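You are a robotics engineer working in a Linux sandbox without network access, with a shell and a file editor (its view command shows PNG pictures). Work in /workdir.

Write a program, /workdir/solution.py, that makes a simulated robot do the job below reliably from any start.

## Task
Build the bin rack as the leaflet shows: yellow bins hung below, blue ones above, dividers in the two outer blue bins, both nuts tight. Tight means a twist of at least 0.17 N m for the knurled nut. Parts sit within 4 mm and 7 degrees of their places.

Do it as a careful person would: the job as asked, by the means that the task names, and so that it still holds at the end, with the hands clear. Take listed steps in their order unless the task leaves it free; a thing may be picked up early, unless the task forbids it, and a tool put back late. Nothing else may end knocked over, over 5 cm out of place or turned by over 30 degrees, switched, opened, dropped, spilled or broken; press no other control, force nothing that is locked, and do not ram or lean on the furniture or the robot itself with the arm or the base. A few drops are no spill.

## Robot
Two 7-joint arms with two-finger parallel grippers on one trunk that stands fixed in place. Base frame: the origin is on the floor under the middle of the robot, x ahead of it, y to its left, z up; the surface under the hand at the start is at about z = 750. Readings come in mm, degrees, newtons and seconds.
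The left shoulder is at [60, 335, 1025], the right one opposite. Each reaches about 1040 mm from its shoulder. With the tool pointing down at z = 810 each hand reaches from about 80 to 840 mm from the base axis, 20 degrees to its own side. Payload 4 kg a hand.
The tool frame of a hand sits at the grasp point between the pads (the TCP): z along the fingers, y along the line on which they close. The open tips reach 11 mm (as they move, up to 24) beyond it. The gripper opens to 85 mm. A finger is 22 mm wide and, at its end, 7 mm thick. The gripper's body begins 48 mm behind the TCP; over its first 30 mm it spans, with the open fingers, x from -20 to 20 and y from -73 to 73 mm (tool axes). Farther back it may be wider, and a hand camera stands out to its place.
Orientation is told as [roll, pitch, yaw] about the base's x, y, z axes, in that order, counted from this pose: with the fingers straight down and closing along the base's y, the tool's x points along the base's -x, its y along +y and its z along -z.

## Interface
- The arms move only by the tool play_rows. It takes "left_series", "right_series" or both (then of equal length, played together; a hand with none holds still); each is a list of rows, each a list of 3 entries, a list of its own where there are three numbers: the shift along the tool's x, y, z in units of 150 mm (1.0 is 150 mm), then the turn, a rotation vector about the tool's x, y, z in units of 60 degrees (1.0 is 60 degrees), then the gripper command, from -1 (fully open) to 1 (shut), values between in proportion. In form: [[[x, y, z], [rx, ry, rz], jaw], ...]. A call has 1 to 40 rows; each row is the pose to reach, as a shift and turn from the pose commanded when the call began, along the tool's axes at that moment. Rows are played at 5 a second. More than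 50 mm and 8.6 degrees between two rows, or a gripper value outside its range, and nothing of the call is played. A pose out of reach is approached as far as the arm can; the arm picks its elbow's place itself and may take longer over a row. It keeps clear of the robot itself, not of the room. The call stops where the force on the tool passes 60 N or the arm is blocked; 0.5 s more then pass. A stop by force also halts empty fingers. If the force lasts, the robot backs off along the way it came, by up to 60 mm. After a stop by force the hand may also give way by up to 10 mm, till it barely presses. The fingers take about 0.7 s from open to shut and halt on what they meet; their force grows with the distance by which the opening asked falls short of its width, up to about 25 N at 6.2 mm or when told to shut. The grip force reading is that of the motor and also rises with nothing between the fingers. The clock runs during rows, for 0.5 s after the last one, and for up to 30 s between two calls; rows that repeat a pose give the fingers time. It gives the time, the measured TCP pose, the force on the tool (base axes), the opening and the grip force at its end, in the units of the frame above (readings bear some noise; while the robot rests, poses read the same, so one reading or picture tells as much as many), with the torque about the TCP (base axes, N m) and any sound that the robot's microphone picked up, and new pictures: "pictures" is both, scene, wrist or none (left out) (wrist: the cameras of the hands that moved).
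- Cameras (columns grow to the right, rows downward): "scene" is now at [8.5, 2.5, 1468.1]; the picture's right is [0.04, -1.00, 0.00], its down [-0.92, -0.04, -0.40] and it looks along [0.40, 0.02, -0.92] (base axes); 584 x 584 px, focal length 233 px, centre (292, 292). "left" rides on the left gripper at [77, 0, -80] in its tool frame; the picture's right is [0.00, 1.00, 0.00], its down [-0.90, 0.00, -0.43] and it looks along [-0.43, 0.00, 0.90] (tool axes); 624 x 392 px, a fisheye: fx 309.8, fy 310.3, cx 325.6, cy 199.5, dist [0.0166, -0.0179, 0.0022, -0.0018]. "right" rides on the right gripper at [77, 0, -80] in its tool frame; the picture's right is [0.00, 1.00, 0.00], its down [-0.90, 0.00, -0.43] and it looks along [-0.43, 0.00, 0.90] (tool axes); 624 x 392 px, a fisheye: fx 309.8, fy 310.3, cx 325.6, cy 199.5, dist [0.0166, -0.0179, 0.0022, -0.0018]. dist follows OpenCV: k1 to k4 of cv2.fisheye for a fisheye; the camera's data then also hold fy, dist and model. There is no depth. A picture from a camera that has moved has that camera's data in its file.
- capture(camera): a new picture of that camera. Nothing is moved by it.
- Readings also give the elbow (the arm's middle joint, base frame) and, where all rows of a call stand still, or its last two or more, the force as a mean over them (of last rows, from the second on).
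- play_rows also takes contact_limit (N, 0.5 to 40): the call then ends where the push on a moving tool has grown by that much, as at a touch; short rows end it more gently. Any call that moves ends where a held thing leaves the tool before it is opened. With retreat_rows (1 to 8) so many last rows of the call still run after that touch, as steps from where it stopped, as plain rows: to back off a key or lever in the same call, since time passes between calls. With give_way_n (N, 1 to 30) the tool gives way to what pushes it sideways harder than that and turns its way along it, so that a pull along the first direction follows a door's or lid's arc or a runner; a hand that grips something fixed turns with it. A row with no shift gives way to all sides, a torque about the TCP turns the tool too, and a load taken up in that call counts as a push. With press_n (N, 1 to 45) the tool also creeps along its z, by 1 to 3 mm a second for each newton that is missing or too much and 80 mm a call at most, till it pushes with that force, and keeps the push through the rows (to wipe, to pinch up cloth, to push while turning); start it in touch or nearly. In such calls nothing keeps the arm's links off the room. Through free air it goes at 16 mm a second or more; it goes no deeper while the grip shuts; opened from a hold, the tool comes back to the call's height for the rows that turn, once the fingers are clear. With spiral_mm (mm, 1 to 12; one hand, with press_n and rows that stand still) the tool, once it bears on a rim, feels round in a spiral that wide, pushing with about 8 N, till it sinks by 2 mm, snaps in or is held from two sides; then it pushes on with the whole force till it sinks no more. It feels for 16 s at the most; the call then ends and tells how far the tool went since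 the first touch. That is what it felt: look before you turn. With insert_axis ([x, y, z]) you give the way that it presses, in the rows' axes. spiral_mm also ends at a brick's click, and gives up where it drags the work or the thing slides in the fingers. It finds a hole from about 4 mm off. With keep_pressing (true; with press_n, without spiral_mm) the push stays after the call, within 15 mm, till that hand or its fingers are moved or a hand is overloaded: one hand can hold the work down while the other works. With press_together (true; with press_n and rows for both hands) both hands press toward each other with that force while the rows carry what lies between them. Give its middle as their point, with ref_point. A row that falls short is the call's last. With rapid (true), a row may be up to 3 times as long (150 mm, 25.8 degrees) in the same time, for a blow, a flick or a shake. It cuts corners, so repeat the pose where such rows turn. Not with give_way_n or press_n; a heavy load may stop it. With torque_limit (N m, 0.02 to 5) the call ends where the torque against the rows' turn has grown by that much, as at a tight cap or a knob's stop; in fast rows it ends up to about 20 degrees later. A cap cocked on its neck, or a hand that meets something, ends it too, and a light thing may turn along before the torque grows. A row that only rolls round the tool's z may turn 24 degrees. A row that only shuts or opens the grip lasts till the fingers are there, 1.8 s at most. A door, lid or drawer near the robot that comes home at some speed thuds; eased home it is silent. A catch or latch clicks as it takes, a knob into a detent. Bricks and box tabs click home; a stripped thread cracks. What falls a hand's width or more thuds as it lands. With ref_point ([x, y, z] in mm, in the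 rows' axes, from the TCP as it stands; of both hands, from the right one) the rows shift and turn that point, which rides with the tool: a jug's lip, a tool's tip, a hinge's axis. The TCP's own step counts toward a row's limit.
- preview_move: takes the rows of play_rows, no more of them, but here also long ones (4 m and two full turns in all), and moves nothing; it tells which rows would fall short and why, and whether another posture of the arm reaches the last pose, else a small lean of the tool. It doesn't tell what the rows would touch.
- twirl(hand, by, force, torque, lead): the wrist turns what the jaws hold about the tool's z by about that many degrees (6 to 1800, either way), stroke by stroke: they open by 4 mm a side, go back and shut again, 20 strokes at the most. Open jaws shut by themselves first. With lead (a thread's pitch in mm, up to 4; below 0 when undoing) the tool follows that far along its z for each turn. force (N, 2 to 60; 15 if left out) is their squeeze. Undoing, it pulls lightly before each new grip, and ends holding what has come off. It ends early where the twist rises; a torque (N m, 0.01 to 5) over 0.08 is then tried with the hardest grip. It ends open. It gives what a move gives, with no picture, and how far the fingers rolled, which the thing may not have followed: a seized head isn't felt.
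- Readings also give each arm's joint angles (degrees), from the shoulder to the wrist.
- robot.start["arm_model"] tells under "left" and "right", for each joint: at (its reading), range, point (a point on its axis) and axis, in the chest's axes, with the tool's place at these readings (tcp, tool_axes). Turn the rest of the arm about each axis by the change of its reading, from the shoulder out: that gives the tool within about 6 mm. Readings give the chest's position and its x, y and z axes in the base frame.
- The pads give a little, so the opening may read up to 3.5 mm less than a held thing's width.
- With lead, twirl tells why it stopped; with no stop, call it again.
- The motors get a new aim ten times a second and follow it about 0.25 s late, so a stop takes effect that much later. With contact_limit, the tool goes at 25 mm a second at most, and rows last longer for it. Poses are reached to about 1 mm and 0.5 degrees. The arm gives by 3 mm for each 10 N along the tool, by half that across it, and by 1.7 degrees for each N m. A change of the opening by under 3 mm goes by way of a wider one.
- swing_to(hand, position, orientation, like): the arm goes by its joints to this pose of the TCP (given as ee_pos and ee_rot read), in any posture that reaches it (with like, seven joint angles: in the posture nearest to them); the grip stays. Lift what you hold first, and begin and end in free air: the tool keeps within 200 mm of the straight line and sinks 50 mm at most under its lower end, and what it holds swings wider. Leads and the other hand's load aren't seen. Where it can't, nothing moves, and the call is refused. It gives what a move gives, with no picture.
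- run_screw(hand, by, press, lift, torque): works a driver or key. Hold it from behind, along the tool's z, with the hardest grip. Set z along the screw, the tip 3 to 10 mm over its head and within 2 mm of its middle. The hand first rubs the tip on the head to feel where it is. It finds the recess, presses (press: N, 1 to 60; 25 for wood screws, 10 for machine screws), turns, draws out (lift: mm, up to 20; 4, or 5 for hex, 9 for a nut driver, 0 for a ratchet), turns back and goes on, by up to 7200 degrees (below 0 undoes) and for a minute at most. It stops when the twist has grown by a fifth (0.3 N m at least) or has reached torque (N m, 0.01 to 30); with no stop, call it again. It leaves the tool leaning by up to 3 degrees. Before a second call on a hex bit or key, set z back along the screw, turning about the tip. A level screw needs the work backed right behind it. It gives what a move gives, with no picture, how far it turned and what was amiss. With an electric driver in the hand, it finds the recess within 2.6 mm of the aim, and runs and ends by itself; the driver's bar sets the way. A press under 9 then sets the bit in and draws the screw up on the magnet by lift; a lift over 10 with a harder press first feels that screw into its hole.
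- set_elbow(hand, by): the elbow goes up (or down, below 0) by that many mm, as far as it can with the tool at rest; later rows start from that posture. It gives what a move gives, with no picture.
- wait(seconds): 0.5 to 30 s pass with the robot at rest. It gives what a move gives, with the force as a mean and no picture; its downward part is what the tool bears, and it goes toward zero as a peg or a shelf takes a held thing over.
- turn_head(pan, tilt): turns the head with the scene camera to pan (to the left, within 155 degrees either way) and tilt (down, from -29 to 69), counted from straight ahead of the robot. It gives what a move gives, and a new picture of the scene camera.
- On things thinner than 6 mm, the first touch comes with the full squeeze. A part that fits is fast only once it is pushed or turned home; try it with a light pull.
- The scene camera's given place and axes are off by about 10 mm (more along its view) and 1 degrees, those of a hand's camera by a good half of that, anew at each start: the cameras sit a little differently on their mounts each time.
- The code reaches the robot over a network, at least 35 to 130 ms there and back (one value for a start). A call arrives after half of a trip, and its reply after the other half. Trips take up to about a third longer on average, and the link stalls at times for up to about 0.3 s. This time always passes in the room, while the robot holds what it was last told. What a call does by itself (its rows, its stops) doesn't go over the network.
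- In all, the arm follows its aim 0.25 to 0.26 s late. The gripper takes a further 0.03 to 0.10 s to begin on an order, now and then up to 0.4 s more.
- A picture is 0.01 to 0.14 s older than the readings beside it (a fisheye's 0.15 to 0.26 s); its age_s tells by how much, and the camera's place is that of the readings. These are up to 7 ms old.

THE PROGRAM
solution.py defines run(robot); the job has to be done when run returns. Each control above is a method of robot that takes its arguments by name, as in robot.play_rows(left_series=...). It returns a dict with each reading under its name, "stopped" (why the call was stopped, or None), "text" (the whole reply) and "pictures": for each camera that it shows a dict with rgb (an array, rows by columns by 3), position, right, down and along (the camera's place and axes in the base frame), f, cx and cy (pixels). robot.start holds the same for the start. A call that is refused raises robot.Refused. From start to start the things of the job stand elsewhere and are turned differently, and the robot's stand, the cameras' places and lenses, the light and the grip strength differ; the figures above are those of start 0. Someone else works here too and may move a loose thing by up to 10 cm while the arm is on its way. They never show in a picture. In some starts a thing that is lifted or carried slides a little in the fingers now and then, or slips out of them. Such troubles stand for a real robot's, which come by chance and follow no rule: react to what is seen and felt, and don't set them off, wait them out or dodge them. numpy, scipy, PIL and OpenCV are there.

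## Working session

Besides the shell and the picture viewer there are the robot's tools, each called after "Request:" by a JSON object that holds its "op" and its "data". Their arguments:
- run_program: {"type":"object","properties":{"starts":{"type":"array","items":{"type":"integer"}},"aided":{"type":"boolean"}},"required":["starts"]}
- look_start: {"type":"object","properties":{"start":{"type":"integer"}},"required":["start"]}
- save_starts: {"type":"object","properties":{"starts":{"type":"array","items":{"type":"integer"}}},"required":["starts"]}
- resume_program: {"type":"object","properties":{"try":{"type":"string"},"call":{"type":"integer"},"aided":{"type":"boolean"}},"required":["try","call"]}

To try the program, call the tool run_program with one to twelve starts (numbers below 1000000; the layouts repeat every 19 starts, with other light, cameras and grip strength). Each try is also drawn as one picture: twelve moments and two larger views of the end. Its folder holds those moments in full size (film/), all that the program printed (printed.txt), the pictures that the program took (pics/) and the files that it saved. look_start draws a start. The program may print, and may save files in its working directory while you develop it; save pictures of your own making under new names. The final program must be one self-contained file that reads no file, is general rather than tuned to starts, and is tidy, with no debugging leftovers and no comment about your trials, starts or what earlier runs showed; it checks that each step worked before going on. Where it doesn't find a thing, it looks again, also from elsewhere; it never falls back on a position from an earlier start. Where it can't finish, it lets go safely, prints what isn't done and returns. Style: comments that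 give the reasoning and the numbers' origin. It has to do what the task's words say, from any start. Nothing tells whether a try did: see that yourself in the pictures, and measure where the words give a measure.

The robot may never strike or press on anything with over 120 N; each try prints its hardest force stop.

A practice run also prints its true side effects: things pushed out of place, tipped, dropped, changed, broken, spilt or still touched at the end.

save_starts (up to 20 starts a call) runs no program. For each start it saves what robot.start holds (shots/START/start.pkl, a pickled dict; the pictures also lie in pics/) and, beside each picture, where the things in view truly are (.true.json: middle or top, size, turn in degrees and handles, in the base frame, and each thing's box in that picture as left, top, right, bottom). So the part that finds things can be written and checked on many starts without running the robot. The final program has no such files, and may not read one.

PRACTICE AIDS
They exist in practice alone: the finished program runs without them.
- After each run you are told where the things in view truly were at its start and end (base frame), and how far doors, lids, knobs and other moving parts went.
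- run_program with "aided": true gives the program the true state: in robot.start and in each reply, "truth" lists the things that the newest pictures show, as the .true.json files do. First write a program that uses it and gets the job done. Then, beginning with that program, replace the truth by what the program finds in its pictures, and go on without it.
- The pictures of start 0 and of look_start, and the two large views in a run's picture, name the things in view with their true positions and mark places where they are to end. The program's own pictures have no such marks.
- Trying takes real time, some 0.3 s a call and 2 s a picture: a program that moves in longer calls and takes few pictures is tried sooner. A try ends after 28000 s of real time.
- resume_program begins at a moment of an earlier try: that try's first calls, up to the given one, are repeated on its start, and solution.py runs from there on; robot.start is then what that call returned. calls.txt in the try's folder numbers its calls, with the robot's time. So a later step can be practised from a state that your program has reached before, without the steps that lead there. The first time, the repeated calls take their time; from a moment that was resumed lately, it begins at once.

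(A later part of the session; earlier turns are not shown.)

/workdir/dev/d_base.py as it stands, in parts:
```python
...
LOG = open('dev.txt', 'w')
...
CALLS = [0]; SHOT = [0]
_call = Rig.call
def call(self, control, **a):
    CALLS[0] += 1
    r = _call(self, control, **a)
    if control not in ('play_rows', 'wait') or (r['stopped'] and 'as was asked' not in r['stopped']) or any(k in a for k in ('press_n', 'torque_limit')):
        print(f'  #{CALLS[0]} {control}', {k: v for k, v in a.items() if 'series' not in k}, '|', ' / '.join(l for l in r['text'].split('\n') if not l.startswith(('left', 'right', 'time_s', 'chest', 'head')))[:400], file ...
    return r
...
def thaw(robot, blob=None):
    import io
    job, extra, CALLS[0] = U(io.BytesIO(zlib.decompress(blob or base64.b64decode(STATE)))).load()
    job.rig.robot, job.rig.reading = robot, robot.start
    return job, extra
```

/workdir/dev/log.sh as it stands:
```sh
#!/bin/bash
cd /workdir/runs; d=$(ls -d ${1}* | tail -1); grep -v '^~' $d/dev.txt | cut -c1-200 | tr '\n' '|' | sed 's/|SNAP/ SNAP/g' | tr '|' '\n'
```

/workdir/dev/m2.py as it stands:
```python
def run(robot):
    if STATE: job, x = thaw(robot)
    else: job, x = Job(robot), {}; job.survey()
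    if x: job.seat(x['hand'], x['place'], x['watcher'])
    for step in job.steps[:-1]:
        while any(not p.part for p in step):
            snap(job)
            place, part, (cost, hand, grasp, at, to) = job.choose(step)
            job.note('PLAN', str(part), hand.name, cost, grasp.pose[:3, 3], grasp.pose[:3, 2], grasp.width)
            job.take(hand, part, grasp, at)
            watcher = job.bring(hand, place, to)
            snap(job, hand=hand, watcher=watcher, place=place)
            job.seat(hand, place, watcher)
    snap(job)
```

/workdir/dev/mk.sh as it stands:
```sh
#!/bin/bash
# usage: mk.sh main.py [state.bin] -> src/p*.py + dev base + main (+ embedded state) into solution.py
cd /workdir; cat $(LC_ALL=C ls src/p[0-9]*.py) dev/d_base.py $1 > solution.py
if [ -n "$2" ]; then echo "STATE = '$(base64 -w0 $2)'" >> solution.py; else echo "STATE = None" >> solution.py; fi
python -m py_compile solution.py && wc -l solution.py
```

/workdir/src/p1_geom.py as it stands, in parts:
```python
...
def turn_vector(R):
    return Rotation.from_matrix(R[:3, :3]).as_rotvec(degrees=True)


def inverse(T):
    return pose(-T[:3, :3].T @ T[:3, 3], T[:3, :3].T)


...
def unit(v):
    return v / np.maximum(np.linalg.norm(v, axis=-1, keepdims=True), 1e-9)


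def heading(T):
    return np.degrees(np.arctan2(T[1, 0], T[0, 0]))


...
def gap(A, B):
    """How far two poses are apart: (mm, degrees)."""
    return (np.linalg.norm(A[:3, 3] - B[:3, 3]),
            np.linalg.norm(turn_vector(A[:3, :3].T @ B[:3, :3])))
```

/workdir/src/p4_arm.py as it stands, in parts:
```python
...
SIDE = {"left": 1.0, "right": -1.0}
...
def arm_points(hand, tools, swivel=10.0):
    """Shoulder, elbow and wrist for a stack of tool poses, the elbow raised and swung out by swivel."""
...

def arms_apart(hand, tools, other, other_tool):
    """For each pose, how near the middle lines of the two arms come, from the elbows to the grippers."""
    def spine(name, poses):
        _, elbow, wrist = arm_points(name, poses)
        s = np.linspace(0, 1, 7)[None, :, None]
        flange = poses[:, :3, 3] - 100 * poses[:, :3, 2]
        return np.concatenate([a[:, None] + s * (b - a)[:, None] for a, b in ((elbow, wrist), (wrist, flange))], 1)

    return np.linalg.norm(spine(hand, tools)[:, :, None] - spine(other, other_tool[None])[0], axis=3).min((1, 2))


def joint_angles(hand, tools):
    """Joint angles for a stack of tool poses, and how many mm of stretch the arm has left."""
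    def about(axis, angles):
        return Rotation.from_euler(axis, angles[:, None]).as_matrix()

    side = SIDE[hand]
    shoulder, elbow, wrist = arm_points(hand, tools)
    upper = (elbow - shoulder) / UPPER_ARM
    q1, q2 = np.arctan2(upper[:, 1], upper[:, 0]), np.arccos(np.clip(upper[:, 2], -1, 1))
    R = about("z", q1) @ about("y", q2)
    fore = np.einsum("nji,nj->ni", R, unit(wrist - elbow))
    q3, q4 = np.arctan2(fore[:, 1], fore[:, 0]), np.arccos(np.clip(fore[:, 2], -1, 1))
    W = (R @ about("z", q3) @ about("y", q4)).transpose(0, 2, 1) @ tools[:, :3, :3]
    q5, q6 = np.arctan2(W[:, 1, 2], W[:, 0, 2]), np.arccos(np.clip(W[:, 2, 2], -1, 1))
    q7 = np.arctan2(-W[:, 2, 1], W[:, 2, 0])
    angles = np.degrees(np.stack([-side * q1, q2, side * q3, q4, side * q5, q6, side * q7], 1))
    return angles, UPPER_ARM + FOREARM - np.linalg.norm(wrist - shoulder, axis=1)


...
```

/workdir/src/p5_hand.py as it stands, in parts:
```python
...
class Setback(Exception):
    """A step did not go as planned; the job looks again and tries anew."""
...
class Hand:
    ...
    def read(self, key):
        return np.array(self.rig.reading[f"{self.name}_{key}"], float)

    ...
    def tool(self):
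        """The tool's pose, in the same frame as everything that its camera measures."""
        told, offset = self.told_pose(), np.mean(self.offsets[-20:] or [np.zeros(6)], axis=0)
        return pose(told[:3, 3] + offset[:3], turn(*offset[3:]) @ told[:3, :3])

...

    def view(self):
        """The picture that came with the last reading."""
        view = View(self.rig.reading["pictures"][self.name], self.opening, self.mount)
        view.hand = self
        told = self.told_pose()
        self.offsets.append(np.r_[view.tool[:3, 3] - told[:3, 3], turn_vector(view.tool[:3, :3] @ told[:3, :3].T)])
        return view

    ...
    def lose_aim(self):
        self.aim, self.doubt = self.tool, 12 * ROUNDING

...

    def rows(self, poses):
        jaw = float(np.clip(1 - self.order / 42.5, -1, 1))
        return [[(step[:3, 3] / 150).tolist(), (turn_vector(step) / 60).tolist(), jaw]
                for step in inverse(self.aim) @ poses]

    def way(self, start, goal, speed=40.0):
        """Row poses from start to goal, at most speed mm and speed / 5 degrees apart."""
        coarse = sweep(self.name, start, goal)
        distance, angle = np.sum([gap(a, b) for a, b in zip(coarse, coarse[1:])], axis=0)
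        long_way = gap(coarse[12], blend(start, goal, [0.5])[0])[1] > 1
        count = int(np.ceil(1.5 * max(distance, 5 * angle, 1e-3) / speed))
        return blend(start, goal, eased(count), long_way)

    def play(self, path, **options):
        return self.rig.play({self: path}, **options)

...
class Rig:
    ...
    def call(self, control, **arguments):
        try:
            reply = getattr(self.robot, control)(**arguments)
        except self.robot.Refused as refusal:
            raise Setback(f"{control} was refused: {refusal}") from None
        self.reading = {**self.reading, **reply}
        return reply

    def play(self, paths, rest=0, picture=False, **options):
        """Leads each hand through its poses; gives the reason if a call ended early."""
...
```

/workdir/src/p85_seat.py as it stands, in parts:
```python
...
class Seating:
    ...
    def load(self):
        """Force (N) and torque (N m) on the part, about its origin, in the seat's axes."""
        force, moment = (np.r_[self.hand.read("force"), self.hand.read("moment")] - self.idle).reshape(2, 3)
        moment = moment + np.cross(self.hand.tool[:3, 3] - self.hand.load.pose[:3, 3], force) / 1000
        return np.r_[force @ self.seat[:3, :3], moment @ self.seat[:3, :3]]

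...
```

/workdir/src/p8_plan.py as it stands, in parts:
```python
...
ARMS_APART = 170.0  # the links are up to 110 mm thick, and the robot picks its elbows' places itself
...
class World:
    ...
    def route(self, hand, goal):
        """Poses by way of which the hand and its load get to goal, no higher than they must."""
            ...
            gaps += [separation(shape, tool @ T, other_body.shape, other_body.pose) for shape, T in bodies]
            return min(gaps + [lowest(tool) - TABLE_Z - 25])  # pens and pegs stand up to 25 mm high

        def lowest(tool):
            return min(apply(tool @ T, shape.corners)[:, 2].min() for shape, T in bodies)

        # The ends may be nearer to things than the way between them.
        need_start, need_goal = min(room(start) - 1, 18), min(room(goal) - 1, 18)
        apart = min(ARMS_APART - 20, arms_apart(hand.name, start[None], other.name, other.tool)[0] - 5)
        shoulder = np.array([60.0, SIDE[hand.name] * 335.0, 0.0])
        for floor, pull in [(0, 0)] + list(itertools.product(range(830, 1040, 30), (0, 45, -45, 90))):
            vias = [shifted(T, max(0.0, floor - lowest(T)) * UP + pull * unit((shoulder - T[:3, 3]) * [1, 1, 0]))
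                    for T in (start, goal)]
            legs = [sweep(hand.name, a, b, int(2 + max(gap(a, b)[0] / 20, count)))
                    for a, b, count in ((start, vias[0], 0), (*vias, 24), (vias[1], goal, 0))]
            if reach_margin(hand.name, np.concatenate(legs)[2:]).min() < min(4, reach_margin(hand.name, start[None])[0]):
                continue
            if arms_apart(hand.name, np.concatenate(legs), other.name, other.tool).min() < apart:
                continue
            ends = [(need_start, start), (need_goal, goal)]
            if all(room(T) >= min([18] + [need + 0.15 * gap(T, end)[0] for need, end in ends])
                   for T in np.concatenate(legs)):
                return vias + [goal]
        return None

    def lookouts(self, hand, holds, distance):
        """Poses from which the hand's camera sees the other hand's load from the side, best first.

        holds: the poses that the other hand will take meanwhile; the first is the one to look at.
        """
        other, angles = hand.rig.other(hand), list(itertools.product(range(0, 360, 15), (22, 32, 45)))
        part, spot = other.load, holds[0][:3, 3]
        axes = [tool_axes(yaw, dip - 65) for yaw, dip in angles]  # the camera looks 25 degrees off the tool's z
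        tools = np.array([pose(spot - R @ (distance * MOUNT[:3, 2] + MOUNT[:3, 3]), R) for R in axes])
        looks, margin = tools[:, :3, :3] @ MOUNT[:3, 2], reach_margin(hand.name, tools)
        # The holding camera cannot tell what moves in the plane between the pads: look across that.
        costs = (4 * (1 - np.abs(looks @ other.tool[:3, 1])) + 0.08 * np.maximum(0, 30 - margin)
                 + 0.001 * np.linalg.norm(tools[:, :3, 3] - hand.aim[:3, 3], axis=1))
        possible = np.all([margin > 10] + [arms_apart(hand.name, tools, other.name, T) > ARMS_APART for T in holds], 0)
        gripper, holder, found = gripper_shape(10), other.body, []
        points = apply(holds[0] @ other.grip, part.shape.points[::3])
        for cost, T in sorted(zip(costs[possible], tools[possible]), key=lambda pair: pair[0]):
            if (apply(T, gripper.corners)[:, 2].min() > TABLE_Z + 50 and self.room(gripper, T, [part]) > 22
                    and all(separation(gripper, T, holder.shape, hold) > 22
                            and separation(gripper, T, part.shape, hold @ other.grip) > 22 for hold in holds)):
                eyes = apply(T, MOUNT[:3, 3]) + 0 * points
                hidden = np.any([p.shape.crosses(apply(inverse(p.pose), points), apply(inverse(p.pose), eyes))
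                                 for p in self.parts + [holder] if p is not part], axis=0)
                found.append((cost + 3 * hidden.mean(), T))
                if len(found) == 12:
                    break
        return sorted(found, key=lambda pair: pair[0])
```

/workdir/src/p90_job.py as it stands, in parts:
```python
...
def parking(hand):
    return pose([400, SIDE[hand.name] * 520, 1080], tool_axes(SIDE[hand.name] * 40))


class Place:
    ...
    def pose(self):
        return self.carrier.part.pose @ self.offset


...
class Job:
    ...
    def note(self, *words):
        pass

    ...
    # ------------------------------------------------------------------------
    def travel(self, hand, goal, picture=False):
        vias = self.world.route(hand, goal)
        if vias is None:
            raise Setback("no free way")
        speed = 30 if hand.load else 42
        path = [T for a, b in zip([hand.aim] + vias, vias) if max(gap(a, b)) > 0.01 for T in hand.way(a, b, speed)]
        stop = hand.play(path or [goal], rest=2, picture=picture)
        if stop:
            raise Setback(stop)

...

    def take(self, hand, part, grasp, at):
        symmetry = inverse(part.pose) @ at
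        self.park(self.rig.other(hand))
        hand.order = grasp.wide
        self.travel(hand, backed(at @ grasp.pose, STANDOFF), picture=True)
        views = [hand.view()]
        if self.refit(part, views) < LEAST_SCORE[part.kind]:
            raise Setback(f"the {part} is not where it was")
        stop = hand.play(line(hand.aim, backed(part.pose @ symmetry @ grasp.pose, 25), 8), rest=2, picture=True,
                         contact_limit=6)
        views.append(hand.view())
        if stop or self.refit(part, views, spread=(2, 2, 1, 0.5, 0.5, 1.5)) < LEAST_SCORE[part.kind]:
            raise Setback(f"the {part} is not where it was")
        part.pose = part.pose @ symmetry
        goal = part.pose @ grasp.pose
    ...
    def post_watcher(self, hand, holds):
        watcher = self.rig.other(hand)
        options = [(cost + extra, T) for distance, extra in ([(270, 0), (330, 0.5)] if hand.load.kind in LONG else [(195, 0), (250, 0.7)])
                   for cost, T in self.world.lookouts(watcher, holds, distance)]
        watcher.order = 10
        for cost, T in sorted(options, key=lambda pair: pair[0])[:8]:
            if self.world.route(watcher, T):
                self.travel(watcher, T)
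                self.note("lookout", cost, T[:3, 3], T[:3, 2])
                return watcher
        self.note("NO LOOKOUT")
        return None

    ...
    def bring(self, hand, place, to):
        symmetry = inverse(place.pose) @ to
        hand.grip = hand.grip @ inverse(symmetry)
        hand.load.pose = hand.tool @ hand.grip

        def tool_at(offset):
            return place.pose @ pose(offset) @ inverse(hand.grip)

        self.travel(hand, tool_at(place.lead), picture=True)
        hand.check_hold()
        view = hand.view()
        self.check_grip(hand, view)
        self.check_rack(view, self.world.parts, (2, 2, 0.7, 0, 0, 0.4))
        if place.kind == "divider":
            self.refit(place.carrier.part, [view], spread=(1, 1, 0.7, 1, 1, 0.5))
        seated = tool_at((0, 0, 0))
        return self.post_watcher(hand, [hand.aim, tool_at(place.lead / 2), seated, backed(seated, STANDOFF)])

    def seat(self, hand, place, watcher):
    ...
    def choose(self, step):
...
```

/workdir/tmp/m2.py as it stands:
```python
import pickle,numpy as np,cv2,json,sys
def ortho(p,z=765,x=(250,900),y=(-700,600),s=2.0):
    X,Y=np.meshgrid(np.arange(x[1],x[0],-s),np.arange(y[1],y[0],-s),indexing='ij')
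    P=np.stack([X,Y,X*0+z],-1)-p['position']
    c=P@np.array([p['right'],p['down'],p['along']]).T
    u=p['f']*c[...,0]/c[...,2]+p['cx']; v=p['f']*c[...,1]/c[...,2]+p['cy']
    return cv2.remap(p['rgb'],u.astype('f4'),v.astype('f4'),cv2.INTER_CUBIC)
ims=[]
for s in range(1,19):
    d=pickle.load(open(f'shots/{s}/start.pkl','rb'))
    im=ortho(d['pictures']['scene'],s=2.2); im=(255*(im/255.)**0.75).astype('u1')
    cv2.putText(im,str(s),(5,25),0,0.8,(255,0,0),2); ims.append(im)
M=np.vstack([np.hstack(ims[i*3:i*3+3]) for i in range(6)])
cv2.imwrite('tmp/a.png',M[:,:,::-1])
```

```bash
cd /workdir; python - <<'EOF'
import pickle
s=pickle.load(open('/workdir/shots/0/start.pkl','rb'))
print(s['arm_model']['left']['range'], s['arm_model']['right']['range'])
EOF
grep -n "swing_to" -r dev/*.py | head -5 | cut -c1-250; cat dev/m3.py | head -20; ls shots/0 shots/0/pics; python - <<'EOF'
import json
for s in range(19):
    t=json.load(open(f'/workdir/shots/{s}/pics/000_scene.true.json'))['things']
    f=[o for o in t if o['name']=='rack foot'][0]
    print(s, f['centre'][:2], f['yaw'], [(o['name'],o['centre'],o['tilt']) for o in t if o['tilt']>3])
EOF
```

```text
[[-175.0, 175.0], [-126.0, 126.0], [-175.0, 175.0], [2.0, 145.0], [-175.0, 175.0], [-117.0, 117.0], [-175.0, 175.0]] [[-175.0, 175.0], [-126.0, 126.0], [-175.0, 175.0], [2.0, 145.0], [-175.0, 175.0], [-117.0, 117.0], [-175.0, 175.0]]
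def watch(job, hand, spot, distance):
    other = job.rig.other(hand); other.order = 10
    for T in job.world.lookouts(other, hand.load, spot, distance):
        if job.world.route(other, T): job.travel(other, T, picture=True); job.note('lookout', T[:3, 3], T[:3, 2]); return other
def observe(job, hand, other):
    view = other.look(); part = hand.load; blockers = job.world.parts + [hand.body]
    rack = [p for p in job.world.parts if p.placed]; keep = [p.pose for p in rack]
    fit(rack[0], [view], blockers, (3, 3, 3, 0, 0, 0.5), riders=rack[1:])
    view.camera = keep[0] @ inverse(rack[0].pose) @ view.camera; view.eye = view.camera[:3, 3]
    for p, T in zip(rack, keep): p.pose = T
    before = part.pose = hand.tool @ hand.grip
    score = fit(part, [view], blockers, (3, 0.01, 3, 0.01, 4, 0.01), (6, 4, 3, 2, 1.4, 1, 0.7, 0.7, 0.7), frame=hand.tool)
    hand.grip = inverse(hand.tool) @ part.pose
    return vec(before, part.pose)[[0, 2, 4]]
def run(robot):
    job, x = thaw(robot); hand, goal = x['hand'], x['goal']
    seat = goal @ hand.grip
    other = watch(job, hand, hand.load.middle - 30 * UP, 260)
    observe(job, hand, other)
    for amp in (0, 1.0, 1.8):
shots/0:
pics
start.pkl

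shots/0/pics:
000_left.json
000_left.png
000_left.true.json
000_right.json
000_right.png
000_right.true.json
000_scene.json
000_scene.png
000_scene.true.json
0 [511.0, -21.0] -98.0 []
1 [492.0, -76.0] -13.0 []
2 [656.0, -17.0] 91.0 []
3 [567.0, -25.0] -127.0 [('small bin', [475.0, 416.0, 776.0], 9)]
4 [669.0, 32.0] -94.0 [('small bin', [483.0, 467.0, 776.0], 9)]
5 [489.0, 79.0] 178.0 [('small bin', [346.0, 470.0, 776.0], 11)]
6 [622.0, -115.0] -83.0 []
7 [555.0, -17.0] -172.0 [('small bin', [584.0, 150.0, 774.0], 6)]
8 [600.0, 30.0] -90.0 []
9 [511.0, 39.0] -87.0 []
10 [659.0, 31.0] -93.0 []
11 [632.0, -54.0] 14.0 []
12 [592.0, 23.0] 141.0 []
13 [617.0, -14.0] -86.0 [('small bin', [413.0, 417.0, 777.0], 10)]
14 [542.0, 24.0] -85.0 []
15 [528.0, -76.0] -93.0 []
16 [532.0, -76.0] -89.0 []
17 [558.0, -11.0] 3.0 [('small bin', [437.0, 391.0, 775.0], 10)]
18 [577.0, 70.0] 0.0 [('header sign', [606.0, -440.0, 760.0], 103)]
```

```bash
cd /workdir; python - <<'EOF'
import re
p='src/p4_arm.py'; s=open(p).read()
old=s[s.index('def arms_apart'):s.index('def joint_angles')]
new='''def arms_apart(hand, tools, other, other_tool, other_elbow=None):
    """For each pose, how near the middle lines of the two arms come, from the elbows to the grippers."""
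    def spine(name, poses, known_elbow=None):
        _, elbow, wrist = arm_points(name, poses)
        elbow = elbow if known_elbow is None else known_elbow[None]
        s = np.linspace(0, 1, 7)[None, :, None]
        flange = poses[:, :3, 3] - 100 * poses[:, :3, 2]
        return np.concatenate([a[:, None] + s * (b - a)[:, None] for a, b in ((elbow, wrist), (wrist, flange))], 1)

    apart = spine(hand, tools)[:, :, None] - spine(other, other_tool[None], other_elbow)[0]
    return np.linalg.norm(apart, axis=3).min((1, 2))


'''
open(p,'w').write(s.replace(old,new))
p='src/p8_plan.py'; s=open(p).read()
s=s.replace("arms_apart(hand.name, start[None], other.name, other.tool)[0]","hand.apart(start[None])[0]")
s=s.replace("arms_apart(hand.name, np.concatenate(legs), other.name, other.tool).min()","hand.apart(np.concatenate(legs)).min()")
s=s.replace("[margin > 10] + [arms_apart(hand.name, tools, other.name, T) > ARMS_APART for T in holds], 0)","[margin > 10] + [hand.apart(tools, T) > ARMS_APART for T in holds], 0)")
open(p,'w').write(s)
p='src/p5_hand.py'; s=open(p).read()
s=s.replace('''    def view(self):
''','''    def apart(self, tools, other_tool=None):
        """How near this arm comes to the other one at each pose."""
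        other = self.rig.other(self)
        other_tool = other.tool if other_tool is None else other_tool
        return arms_apart(self.name, tools, other.name, other_tool, other.read("elbow"))

    @property
    def astray(self):
        """The robot picks the elbow's place; over many rows it wanders, even across the shoulder's top."""
        angles, elbow = self.read("joint angles"), arm_points(self.name, self.tool[None])[1][0]
        return min(angles[1], angles[5]) < 0 or np.linalg.norm(self.read("elbow") - elbow) > 130

    def raise_elbow(self):
        low = arm_points(self.name, self.tool[None])[1][0, 2] - self.read("elbow")[2]
        if low > 20:
            self.rig.call("set_elbow", hand=self.name, by=float(low))

    def can_follow(self, path):
        """The robot's own word on whether the arm gets through these poses."""
        chosen = np.array(path)[np.linspace(0, len(path) - 1, min(len(path), 40)).round().astype(int)]
        reply = self.rig.call("preview_move", **{f"{self.name}_series": self.rows(chosen)})
        return f"{self.name} hand would fall short" not in reply

    def view(self):
''')
s=s.replace('''        self.reading = {**self.reading, **reply}
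''','''        if "time_s" in reply:
            self.reading = {**self.reading, **reply}
''')
open(p,'w').write(s)
p='src/p90_job.py'; s=open(p).read()
old=s[s.index('    def travel'):s.index('    def take')]
new='''    def path_to(self, hand, goal):
        """Rows to goal that are clear of the room and that the arm can follow, or None."""
        vias = self.world.route(hand, goal)
        if vias:
            speed = 30 if hand.load else 42
            legs = [(a, b) for a, b in zip([hand.aim] + vias, vias) if max(gap(a, b)) > 0.01]
            path = [T for a, b in legs for T in hand.way(a, b, speed)] or [goal]
            if hand.can_follow(path):
                return path
        return None

    def follow(self, hand, path, picture=False):
        stop = hand.play(path, rest=2, picture=picture) if path else "no free way"
        if stop:
            raise Setback(stop)

    def travel(self, hand, goal, picture=False):
        path = self.path_to(hand, goal)
        if not path:
            self.note("DETOUR", hand.name)
            self.park(self.rig.other(hand))
            self.park(hand)
            path = self.path_to(hand, goal)
        self.follow(hand, path, picture)

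    def park(self, hand):
        """To the hand's own side, high over the table, where the arm can also be set straight."""
        goal = parking(hand)
        if gap(hand.aim, goal)[0] > 30:
            self.follow(hand, self.path_to(hand, goal))
        if hand.astray:
            self.rig.call("swing_to", hand=hand.name, position=goal[:3, 3].tolist(),
                          orientation=[0, 0, SIDE[hand.name] * 40],
                          like=joint_angles(hand.name, goal[None])[0][0].tolist())
            hand.lose_aim()

'''
s=s.replace(old,new)
s=s.replace('''        self.park(self.rig.other(hand))
        hand.order = grasp.wide
''','''        self.park(self.rig.other(hand))
        if hand.astray:
            self.park(hand)
        hand.order = grasp.wide
''')
s=s.replace('''            if self.world.route(watcher, T):
                self.travel(watcher, T)
''','''            path = self.path_to(watcher, T)
            if path:
                self.follow(watcher, path)
''')
s=s.replace('''        seated = tool_at((0, 0, 0))
''','''        seated = tool_at((0, 0, 0))
        hand.raise_elbow()
''')
open(p,'w').write(s)
p='dev/d_base.py'; s=open(p).read()
s=s.replace('''    CALLS[0] += 1
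    r = _call(self, control, **a)
    if control not in ('play_rows', 'wait') or (r['stopped'] and 'as was asked' not in r['stopped'])''','''    CALLS[0] += 1
    r = _call(self, control, **a)
    if control not in ('play_rows', 'wait', 'preview_move') or 'short' in r['text'] or (r['stopped'] and 'as was asked' not in r['stopped'])''')
s=s.replace("if not l.startswith(('left', 'right', 'time_s', 'chest', 'head'))","if not l.startswith(('left_', 'right_', 'time_s', 'chest', 'head')) and 'joints allow' not in l")
open(p,'w').write(s)
EOF
dev/mk.sh dev/m2.py runs/019_start0/state0245.bin
```

```text
1860 solution.py
```

Request:
{"op": "resume_program", "data": {"try": "019_start0", "call": 245}}

```text
start 0: the program crashed; ended at 755 s after 58 calls; force stops 0; side effects: none; picture: runs/022_start0/film.png
truly, at the start (base frame, mm): rack foot middle [511.0, -21.0, 830.0], turned -98.0 degrees; bin rail middle [449.0, -329.0, 779.0], turned 2.0 degrees; small bin middle [376.0, 461.0, 770.0], turned 141.0 degrees; small bin middle [458.0, 290.0, 778.0], turned -90.0 degrees; small bin middle [458.0, 214.0, 778.0], turned -90.0 degrees; small bin middle [570.0, 290.0, 778.0], turned -90.0 degrees; spacer sleeve middle [329.0, -27.0, 768.0], turned 36.0 degrees; bin divider middle [553.0, 214.0, 782.0], turned -90.0 degrees; bin rail middle [451.0, -377.0, 779.0], turned 2.0 degrees; small bin middle [346.0, 290.0, 778.0], turned -90.0 degrees; small bin middle [346.0, 214.0, 778.0], turned -90.0 degrees; small bin middle [458.0, 366.0, 778.0], turned -90.0 degrees; small bin middle [570.0, 366.0, 778.0], turned -90.0 degrees; spacer sleeve middle [330.0, -192.0, 768.0], turned -146.0 degrees; bin divider middle [598.0, 214.0, 782.0], turned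 -90.0 degrees; header sign middle [452.0, -425.0, 784.0], turned 2.0 degrees
truly, at the end (base frame, mm): rack foot middle [511.0, -21.0, 830.0], turned -98.0 degrees; bin rail middle [552.0, -25.0, 791.0], turned -98.0 degrees; small bin middle [495.0, -120.0, 778.0], turned -98.0 degrees; small bin middle [520.0, 12.0, 788.0], turned -98.0 degrees; small bin middle [511.0, -55.0, 788.0], turned -98.0 degrees; small bin middle [529.0, 80.0, 788.0], turned -98.0 degrees; spacer sleeve middle [532.0, -175.0, 824.0], turned -61.0 degrees; bin divider middle [553.0, 214.0, 782.0], turned -90.0 degrees; bin rail middle [551.0, -27.0, 863.0], turned -98.0 degrees; small bin middle [346.0, 290.0, 778.0], turned -90.0 degrees; small bin middle [346.0, 214.0, 778.0], turned -90.0 degrees; small bin middle [458.0, 366.0, 778.0], turned -90.0 degrees; small bin middle [570.0, 366.0, 778.0], turned -90.0 degrees; spacer sleeve middle [571.0, 123.0, 824.0], turned 69.0 degrees; bin divider middle [598.0, 214.0, 782.0], turned -90.0 degrees; header sign middle [452.0, -425.0, 784.0], turned 2.0 degrees
Traceback (most recent call last):
  File "solution.py", line 1855, in run
    job.take(hand, part, grasp, at)
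    ~~~~~~~~^^^^^^^^^^^^^^^^^^^^^^^
  File "solution.py", line 1653, in take
    self.travel(hand, backed(at @ grasp.pose, STANDOFF), picture=True)
    ~~~~~~~~~~~^^^^^^^^^^^^^^^^^^^^^^^^^^^^^^^^^^^^^^^^^^^^^^^^^^^^^^^
  File "solution.py", line 1632, in travel
    self.park(hand)
    ~~~~~~~~~^^^^^^
  File "solution.py", line 1640, in park
    self.follow(hand, self.path_to(hand, goal))
    ~~~~~~~~~~~^^^^^^^^^^^^^^^^^^^^^^^^^^^^^^^^
  File "solution.py", line 1625, in follow
    raise Setback(stop)
<run_path>.Setback: no free way
```

```bash
cd /workdir; dev/log.sh 022 | grep -v -E ' (refit|shut) '; tail -3 runs/022*/printed.txt; tail -2 runs/022*/calls.txt
```

```text
SNAP 245
#245 t640 PLAN rail right 0.87 [0. 0. 44.5] [0. 0. -1.] 3.20
  #250 swing_to {'hand': 'right', 'position': [400.0, -520.0, 1080.0], 'orientation': [0, 0, -40.0], 'like': [-57.17470773987152, 12.373218266288013, -36.155044080921, 88.53490580600081, 7.34397888970
#256 t669 grip rail [449.9 -376. 801.8] d [0. -0.14 0. 0.01 -0. -0.1 ] 0.62 seen 87 o003
#258 t678 grip rail [550.2 -26.1 918.9] d [-0. -0.18 0. 0.12 -0. 0.06] 0.63 seen 105 o004
#260 t685 lookout 0.97 [409.81 -26.07 1056.97] [0.68 0. -0.73] SNAP 260
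#261 t686 side rail [550.3 -25.7 916.5] d [-0.37 0. -2.71 -0. 0.04 0. ] 0.65 seen 381 o007
#275 t709 leg 52.94 [0.79 -0.49 -0.25] None [0.6 -0.4 3.6] [-0.01 -0.08 0.15] [2.2 3. ]
#276 t711 leg 52.94 [0.79 -0.49 0.12] None [1.7 0.9 4.3] [-0.03 0.05 -0.11] [3.3 2.8]
#278 t713 side rail [550.3 -26.9 893.8] d [-0.13 0. 0.09 0. 0.44 -0. ] 0.65 seen 380 o009
#280 t716 leg 49.98 [0.79 0.02 -0.07] None [1.1 -0.8 1.4] [-0.02 0.25 -0. ] [2.2 -0.2]
#281 t718 leg 49.98 [0.79 0.52 -0.26] None [0.3 -0.1 0.4] [-0.02 0.23 -0. ] [1.4 -0.8]
#282 t719 leg 49.98 [0.79 0.95 -0.43] None [0.4 0.5 0.8] [-0.05 0.19 0.02] [1.5 -0.3]
#284 t722 leg 49.98 [0.79 -0.05 -0.04] None [0.9 -0.5 -0.1] [0.03 0.23 -0. ] [1. -1.2]
#286 t724 side rail [550.4 -27.5 890.6] d [-0.6 -0. -0.16 0. 1.33 0. ] 0.65 seen 381 o011
#295 t741 leg -1.00 [0.79 -0.55 -0.08] None [-0.1 0.9 3.6] [0.04 -0. 0.01] [2.6 2.6]
#298 t745 OFF [0.67 0.2 -0.43 0.76 0.14 -0.15] SNAP 298
#298 t745 PLAN blue bin right 1.09 [0. 35.9 47.63] [0. 0. -1.] 9.60
  #301 swing_to {'hand': 'left', 'position': [400.0, 520.0, 1080.0], 'orientation': [0, 0, 40.0], 'like': [-57.17470773987152, 12.373218266288013, -36.155044080921, 88.53490580600081, 7.34397888970645
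  #302 preview_move {} 
 right hand would fall short: row 30, 31, 32, 33, 34 (row 30: joint 7 at its end (1 is at the shoulder); short by 1.0 mm and 128.0 degrees; another posture of the arm reaches t
#302 t755 DETOUR right
  #303 preview_move {} 
 right hand would fall short: row 28, 29 (row 28: joint 6, 7 at its end (1 is at the shoulder); short by 1.0 mm and 17.0 degrees; another posture of the arm reaches the last po
  File "solution.py", line 1625, in follow
    raise Setback(stop)
<run_path>.Setback: no free way
302 754.9 s preview_move
303 755.0 s preview_move
```

```bash
cd /workdir; grep -A1 preview runs/022*/dev.txt | cut -c1-600; cat > dev/m4.py <<'EOF'
def run(robot):
    job, x = thaw(robot)
    def jj(w):
        for h in job.rig.hands: print(w, h.name, h.tool[:3,3], h.read('ee_rot'), h.read('joint angles'), joint_angles(h.name, h.tool[None])[0][0], h.read('elbow'), arm_points(h.name, h.tool[None])[1][0], file=LOG)
    jj(0)
    cf = Hand.can_follow
    def can(self, path):
        p = np.array(path); print(len(p), np.c_[p[:, :3, 3], [heading(T) for T in p], joint_angles(self.name, p)[0]][::4], file=LOG)
        return cf(self, path)
    Hand.can_follow = can
    place, part, (cost, hand, grasp, at, to) = job.choose(job.steps[4])
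    try: job.take(hand, part, grasp, at)
    except Setback: pass
    LOG.flush()
EOF
dev/mk.sh dev/m4.py runs/022_start0/state0298.bin
```

```text
  #302 preview_move {} | right hand would fall short: row 30, 31, 32, 33, 34 (row 30: joint 7 at its end (1 is at the shoulder); short by 1.0 mm and 128.0 degrees; another posture of the arm reaches the last pose)
#302 t755 DETOUR right
  #303 preview_move {} | right hand would fall short: row 28, 29 (row 28: joint 6, 7 at its end (1 is at the shoulder); short by 1.0 mm and 17.0 degrees; another posture of the arm reaches the last pose)
1860 solution.py
```

Request:
{"op": "resume_program", "data": {"try": "022_start0", "call": 298}}

```text
start 0: the program ran to its end; ended at 755 s after 5 calls; force stops 0; side effects: none; picture: runs/023_start0/film.png
truly, at the start (base frame, mm): rack foot middle [511.0, -21.0, 830.0], turned -98.0 degrees; bin rail middle [449.0, -329.0, 779.0], turned 2.0 degrees; small bin middle [376.0, 461.0, 770.0], turned 141.0 degrees; small bin middle [458.0, 290.0, 778.0], turned -90.0 degrees; small bin middle [458.0, 214.0, 778.0], turned -90.0 degrees; small bin middle [570.0, 290.0, 778.0], turned -90.0 degrees; spacer sleeve middle [329.0, -27.0, 768.0], turned 36.0 degrees; bin divider middle [553.0, 214.0, 782.0], turned -90.0 degrees; bin rail middle [451.0, -377.0, 779.0], turned 2.0 degrees; small bin middle [346.0, 290.0, 778.0], turned -90.0 degrees; small bin middle [346.0, 214.0, 778.0], turned -90.0 degrees; small bin middle [458.0, 366.0, 778.0], turned -90.0 degrees; small bin middle [570.0, 366.0, 778.0], turned -90.0 degrees; spacer sleeve middle [330.0, -192.0, 768.0], turned -146.0 degrees; bin divider middle [598.0, 214.0, 782.0], turned -90.0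 degrees; header sign middle [452.0, -425.0, 784.0], turned 2.0 degrees
truly, at the end (base frame, mm): rack foot middle [511.0, -21.0, 830.0], turned -98.0 degrees; bin rail middle [552.0, -25.0, 791.0], turned -98.0 degrees; small bin middle [495.0, -120.0, 778.0], turned -98.0 degrees; small bin middle [520.0, 12.0, 788.0], turned -98.0 degrees; small bin middle [511.0, -55.0, 788.0], turned -98.0 degrees; small bin middle [529.0, 80.0, 788.0], turned -98.0 degrees; spacer sleeve middle [532.0, -175.0, 824.0], turned -61.0 degrees; bin divider middle [553.0, 214.0, 782.0], turned -90.0 degrees; bin rail middle [551.0, -26.0, 863.0], turned -97.0 degrees; small bin middle [346.0, 290.0, 778.0], turned -90.0 degrees; small bin middle [346.0, 214.0, 778.0], turned -90.0 degrees; small bin middle [458.0, 366.0, 778.0], turned -90.0 degrees; small bin middle [570.0, 366.0, 778.0], turned -90.0 degrees; spacer sleeve middle [571.0, 123.0, 824.0], turned 69.0 degrees; bin divider middle [598.0, 214.0, 782.0], turned -90.0 degrees; header sign middle [452.0, -425.0, 784.0], turned 2.0 degrees
```

```bash
cd /workdir; cut -c1-400 runs/023*/dev.txt
```

```text
0 left [ 409.2   -25.01 1056.91] [ -0.1 -42.9   0. ] [ -70.3  -23.3 -119.1  102.5   21.4   41.4  111.2] [ 45.33  16.61 -30.29 103.31  58.01  62.91  77.67] [ -11.   173.5 1409. ] [ 144.57  249.46 1428.24]
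0 right [551.23 -25.39 957.28] [ 0.2  1.5 82.6] [  35.5   41.5    6.8   61.9   -3.5   77.9 -126.9] [  26.36   42.32  -13.8    61.45   10.47   78.43 -136.35] [ 288.7 -172.6 1338.3] [ 313.86 -209.22 1336.14]
20 [[ 409.19  -21.38 1057.18 -179.57   44.33   16.21  -30.96  103.64   57.65   62.72   77.88]
 [ 407.81   59.87 1060.6  -172.24    6.77    8.68  -59.26  110.35   48.78   58.13   84.71]
 [ 405.32  206.57 1066.79 -161.38 -100.66    9.33 -138.88  114.22   25.65   55.17  113.92]
 [ 402.61  366.35 1073.52 -150.72 -122.48    7.46 -123.64  106.36    6.94   65.77  148.36]
 [ 400.56  486.87 1078.6  -142.4   -65.05    9.53  -47.62   93.18    6.36   77.94  159.21]]
  #301 swing_to {'hand': 'left', 'position': [400.0, 520.0, 1080.0], 'orientation': [0, 0, 40.0], 'like': [-57.17470773987152, 12.373218266288013, -36.155044080921, 88.53490580600081, 7.343978889706453, 81.48993763088286, 160.56611419761276]} | 
34 [[ 549.96  -24.39  957.11  -96.98   26.65   42.36  -13.79   61.42   10.72   78.59 -136.28]
 [ 540.56  -10.97  952.39  -86.47   28.17   42.45  -13.8    62.13   10.69   77.78 -127.44]
 [ 521.33   16.52  942.71  -64.97   31.36   42.88  -13.77   63.14   10.64   76.33 -109.28]
 [ 495.53   53.38  929.73  -36.15   35.74   43.91  -13.61   63.59   10.57   74.78  -84.8 ]
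 [ 466.46   94.92  915.09   -3.66   40.76   45.67  -13.31   62.86   10.5    73.62  -56.98]
 [ 437.39  136.47  900.46   28.83   45.77   48.05  -12.91   60.8    10.42   73.12  -28.87]
 [ 411.59  173.33  887.48   57.66   50.17   50.68  -12.5    57.78   10.33   73.3    -3.64]
 [ 392.36  200.81  877.8    79.16   53.39   52.98  -12.16   54.74   10.25   73.87   15.38]
 [ 382.96  214.24  873.07   89.66   54.94   54.22  -12.     52.98   10.21   74.31   24.73]]
  #302 preview_move {} | right hand would fall short: row 30, 31, 32, 33, 34 (row 30: joint 7 at its end (1 is at the shoulder); short by 1.0 mm and 128.0 degrees; another posture of the arm reaches the last pose)
#302 t755 DETOUR right
43 [[ 550.14  -25.8   957.52  -97.07   26.5    42.25  -13.81   61.55   10.72   78.57 -136.27]
 [ 544.76  -43.53  961.92  -88.56   24.65   40.03  -14.36   65.03   10.69   77.31 -126.89]
 [ 533.38  -80.98  971.2   -70.59   20.43   35.64  -15.64   71.54   10.59   75.19 -106.77]
 [ 517.46 -133.38  984.19  -45.46   13.73   30.09  -17.8    79.02   10.38   73.26  -77.89]
 [ 498.45 -195.93  999.69  -15.46    4.19   24.26  -21.11   85.86   10.     72.25  -42.22]
 [ 477.81 -263.87 1016.53   17.13   -8.46   18.99  -25.82   90.93    9.45   72.49   -1.92]
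 [ 456.99 -332.4  1033.51   50.01  -23.49   15.02  -31.56   93.62    8.81   73.88   40.33]
 [ 437.44 -396.75 1049.46   80.88  -38.09   12.72  -36.46   93.93    8.21   75.98   81.18]
 [ 420.62 -452.14 1063.18  107.45  -48.75   11.9   -38.36   92.48    7.77   78.24  116.85]
 [ 407.97 -493.78 1073.5   127.42  -54.55   12.    -37.58   90.34    7.49   80.17  143.72]
 [ 400.95 -516.89 1079.23  138.51  -56.9    12.32  -36.36   88.77    7.36   81.33  158.57]]
  #303 preview_move {} | right hand would fall short: row 28, 29 (row 28: joint 6, 7 at its end (1 is at the shoulder); short by 1.0 mm and 17.0 degrees; another posture of the arm reaches the last pose)
```

```bash
cd /workdir; python - <<'EOF'
p='src/p5_hand.py'; s=open(p).read()
old=s[s.index('    def rows(self, poses):'):s.index('    def way(self')]
new='''    def rows(self, poses):
        jaw, rows, last = float(np.clip(1 - self.order / 42.5, -1, 1)), [], np.zeros(3)
        for step in inverse(self.aim) @ poses:
            short = turn_vector(step)  # beyond half a turn, the vector has to go on growing
            last = min(short, short - 360 * unit(short), key=lambda vector: np.linalg.norm(vector - last))
            rows.append([(step[:3, 3] / 150).tolist(), (last / 60).tolist(), jaw])
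        return rows

'''
s=s.replace(old,new)
open(p,'w').write(s)
EOF
dev/mk.sh dev/m2.py runs/022_start0/state0298.bin
```

```text
1863 solution.py
```

Request:
{"op": "resume_program", "data": {"try": "022_start0", "call": 298}}

```text
start 0: the program crashed; ended at 968 s after 101 calls; force stops 0; side effects: none; picture: runs/024_start0/film.png
truly, at the start (base frame, mm): rack foot middle [511.0, -21.0, 830.0], turned -98.0 degrees; bin rail middle [449.0, -329.0, 779.0], turned 2.0 degrees; small bin middle [376.0, 461.0, 770.0], turned 141.0 degrees; small bin middle [458.0, 290.0, 778.0], turned -90.0 degrees; small bin middle [458.0, 214.0, 778.0], turned -90.0 degrees; small bin middle [570.0, 290.0, 778.0], turned -90.0 degrees; spacer sleeve middle [329.0, -27.0, 768.0], turned 36.0 degrees; bin divider middle [553.0, 214.0, 782.0], turned -90.0 degrees; bin rail middle [451.0, -377.0, 779.0], turned 2.0 degrees; small bin middle [346.0, 290.0, 778.0], turned -90.0 degrees; small bin middle [346.0, 214.0, 778.0], turned -90.0 degrees; small bin middle [458.0, 366.0, 778.0], turned -90.0 degrees; small bin middle [570.0, 366.0, 778.0], turned -90.0 degrees; spacer sleeve middle [330.0, -192.0, 768.0], turned -146.0 degrees; bin divider middle [598.0, 214.0, 782.0], turned -90.0 degrees; header sign middle [452.0, -425.0, 784.0], turned 2.0 degrees
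truly, at the end (base frame, mm): rack foot middle [511.0, -21.0, 830.0], turned -98.0 degrees; bin rail middle [552.0, -25.0, 791.0], turned -98.0 degrees; small bin middle [495.0, -120.0, 778.0], turned -98.0 degrees; small bin middle [520.0, 12.0, 788.0], turned -98.0 degrees; small bin middle [511.0, -55.0, 788.0], turned -98.0 degrees; small bin middle [529.0, 80.0, 788.0], turned -98.0 degrees; spacer sleeve middle [532.0, -175.0, 824.0], turned -61.0 degrees; bin divider middle [553.0, 214.0, 782.0], turned -90.0 degrees; bin rail middle [551.0, -26.0, 863.0], turned -98.0 degrees; small bin middle [349.0, 184.0, 778.0], turned -90.0 degrees; small bin middle [529.0, 81.0, 859.0], turned -98.0 degrees; small bin middle [511.0, -56.0, 859.0], turned -98.0 degrees; small bin middle [520.0, 11.0, 859.0], turned -98.0 degrees; spacer sleeve middle [571.0, 123.0, 824.0], turned 69.0 degrees; bin divider middle [598.0, 214.0, 782.0], turned -90.0 degrees; header sign middle [452.0, -425.0, 784.0], turned 2.0 degrees
Traceback (most recent call last):
  File "solution.py", line 1859, in run
    watcher = job.bring(hand, place, to)
  File "solution.py", line 1740, in bring
    self.travel(hand, tool_at(place.lead), picture=True)
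    ~~~~~~~~~~~^^^^^^^^^^^^^^^^^^^^^^^^^^^^^^^^^^^^^^^^^
  File "solution.py", line 1637, in travel
    self.follow(hand, path, picture)
    ~~~~~~~~~~~^^^^^^^^^^^^^^^^^^^^^
  File "solution.py", line 1628, in follow
    raise Setback(stop)
<run_path>.Setback: stopped in row 16 (right hand): the held thing left the tool; the commanded pose is now the measured one
```

```bash
cd /workdir; dev/log.sh 024 | grep -v -E ' (refit|shut) ' | cut -c1-150; tail -3 runs/024*/printed.txt; tail -2 runs/024*/calls.txt
```

```text
SNAP 298
#298 t745 PLAN blue bin right 1.09 [0. 35.9 47.63] [0. 0. -1.] 9.60
  #301 swing_to {'hand': 'left', 'position': [400.0, 520.0, 1080.0], 'orientation': [0, 0, 40.0], 'like': [-57.17470773987152, 12.373218266288013, -36
#308 t773 grip blue bin [344.7 212.7 802.1] d [0.16 -0.08 0.6 -0.09 -0.16 0.03] 0.68 seen 151 o003
#310 t777 grip blue bin [521.9 80. 860.7] d [-0.26 0.63 0.25 0.59 0.1 0.13] 0.66 seen 151 o004
#312 t782 lookout 2.01 [439.64 44.68 993.29] [0.66 0.18 -0.73] SNAP 312
#313 t783 side blue bin [522. 79.8 860.3] d [0.22 -0. -0.43 -0. -0.13 0. ] 0.65 seen 239 o007
#322 t799 leg 2.34 [0. 0. 0.] None [-1.4 2.7 1.6] [0. -0.11 0.11] [0.7 0.7]
#325 t804 leg -1.30 [-0.41 0.82 0. ] None [0.8 0.3 3.9] [0.12 0.01 -0.02] [1.8 1.8]
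#328 t808 OFF [-1.31 1.12 -0.61 2.15 0.19 -0.37] SNAP 328
#328 t808 PLAN blue bin left 1.09 [0. 35.9 47.63] [0. 0. -1.] 9.60
#336 t829 grip blue bin [571.6 365.9 801.6] d [-0.22 -0.02 -0.07 0.06 -0.37 -0.05] 0.72 seen 139 o012
#338 t836 grip blue bin [512.8 10.9 861.5] d [0.24 0.63 0.59 0.53 0.57 -0.19] 0.74 seen 140 o013
  #339 set_elbow {'hand': 'left', 'by': 36.48539071868663} 
 
#341 t844 lookout 1.74 [425.92 6.62 994.28] [0.68 0. -0.73] SNAP 341
#342 t845 side blue bin [512.5 10.6 860.7] d [0.24 -0. -0.53 0. -0.86 0.01] 0.63 seen 250 o016
#354 t866 leg -0.23 [0.44 -0.74 0. ] None [0.6 1.4 3.2] [0.03 -0.01 -0.08] [1.5 1.5]
#357 t870 OFF [0.96 0.22 -0.44 1.88 -0.58 -0.21] SNAP 357
#357 t870 PLAN blue bin left 1.09 [0. 35.9 47.63] [0. 0. -1.] 9.60
  #360 swing_to {'hand': 'right', 'position': [400.0, -520.0, 1080.0], 'orientation': [0, 0, -40.0], 'like': [-57.17470773987152, 12.373218266288013, 
#366 t894 grip blue bin [459.4 367.3 801.1] d [0.05 -0.05 0.44 0.08 -0.09 -0.04] 0.73 seen 141 o021
#368 t901 grip blue bin [504.7 -56.4 859.9] d [0.4 0.65 0.81 0.62 0.42 -0.12] 0.71 seen 140 o022
#370 t907 lookout 1.72 [422.29 -27.91 993.03] [0.66 -0.18 -0.73] SNAP 370
#371 t908 side blue bin [504.6 -55.9 858.2] d [-0.51 -0.02 -1.92 -0. 0.53 -0.01] 0.54 seen 250 o025
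#383 t928 leg -0.07 [0.45 0. 0. ] None [0.8 0.2 2.9] [0.13 0.1 -0.05] [1.3 1.3]
#386 t933 OFF [0.72 1.17 -1.44 2.78 -0.4 -0.09] SNAP 386
#386 t933 PLAN blue bin right 1.33 [0. 35.9 47.63] [0. 0. -1.] 9.60
  #391 swing_to {'hand': 'right', 'position': [400.0, -520.0, 1080.0], 'orientation': [0, 0, -40.0], 'like': [-57.17470773987152, 12.373218266288013, 
#397 t964 grip blue bin [344.7 289.3 802.1] d [-0.37 -0.1 0.18 -0.08 0.21 -0.11] 0.66 seen 154 o030
  #399 play_rows {'pictures': 'wrist'} 
 heard: thud / stopped in row 16 (right hand): the held thing left the tool; the commanded pose is now the measured one
  File "solution.py", line 1628, in follow
    raise Setback(stop)
<run_path>.Setback: stopped in row 16 (right hand): the held thing left the tool; the commanded pose is now the measured one
398 964.5 s preview_move
399 968.3 s play_rows
```

```bash
cd /workdir; ls runs/019_start0/pics | sed -n '95,125p' | tr '\n' ' '; cat runs/019_start0/pics/$(ls runs/019_start0/pics | grep json | head -1) | tr -d ' \n' | cut -c1-500
```

```text
145_left.json 145_left.png 146_left.json 146_left.png 150_left.json 150_left.png 151_left.json 151_left.png 153_right.json 153_right.png 167_left.json 167_left.png 169_right.json 169_right.png 171_left.json 171_left.png 172_left.json 172_left.png 176_left.json 176_left.png 178_left.json 178_left.png 182_right.json 182_right.png 195_left.json 195_left.png 196_right.json 196_right.png 200_right.json 200_right.png 201_right.json {"position":[430.8,193.7,1132.6],"right":[-0.0006,1.0,-0.0015],"down":[0.9019,0.0011,0.4318],"along":[0.4318,-0.001,-0.9019],"f":309.8,"cx":325.6,"cy":199.5,"fy":310.3,"dist":[0.0166,-0.0179,0.0022,-0.0018],"model":"fisheye","age_s":0.259}
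```

```bash
cd /workdir; ls runs/019_start0/pics/*.png | sed 's/.*\///;s/.png//' | tr '\n' ' '; echo; grep -E 'o04[3-9]|o05[01]' runs/019_start0/dev.txt | cut -c1-60; ls runs/024_start0/pics/*.png | sed 's/.*\///;s/.png//' | tr '\n' ' '; head -3 runs/024_start0/calls.txt
```

```text
000_left 000_right 000_scene 001_left 001_right 002_left 002_right 003_left 003_right 005_left 005_right 006_left 006_right 008_left 008_right 009_left 009_right 011_left 011_right 012_left 012_right 014_left 014_right 018_right 020_right 024_right 025_right 029_left 044_left 051_left 057_left 079_right 080_left 086_left 087_left 091_left 092_left 095_right 112_left 113_right 117_left 118_left 121_left 122_left 125_right 141_left 143_right 145_left 146_left 150_left 151_left 153_right 167_left 169_right 171_left 172_left 176_left 178_left 182_right 195_left 196_right 200_right 201_right 204_right 206_right 210_left 242_right 243_left 245_left 246_left 250_left 251_left 253_right 285_left 286_right 288_right 289_right 292_right 293_right 
#140 t378 refit yellow bin [375.8 460.3 748.5] d [-0.18 0.47
#141 t381 refit yellow bin [376.1 460.6 748.6] d [-0.01 -0.3
#144 t387 grip yellow bin [376.9 460.5 792.7] d [0.11 -0.39 
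#146 t404 grip yellow bin [493.6 -122.4 788.3] d [0.1 -1.9 -
#146 t404 refit foot [551.4 -26.1 749.3] d [-0.24 0.5 0.03 0
#149 t415 refit foot [549.6 -28. 749.7] d [2.09 -1.56 0.4 0.
#149 t415 side yellow bin [495.9 -122.7 790. ] d [0.04 1.98 
#162 t438 refit foot [549.9 -27.5 749.2] d [1.59 -1.4 -0.11 
#162 t438 refit yellow bin [499.3 -120.4 772.5] d [-1.07 2.6
345_left 351_right 352_right 355_right 357_right 360_left 375_right 376_left 380_left 381_left 384_left 387_left 391_right 405_left 406_right 412_left 413_left 416_left 418_left 421_right 436_left 437_right 444_right 445_right 448_right 450_right 1 2.3 s play_rows
2 4.3 s play_rows
3 8.1 s play_rows
```

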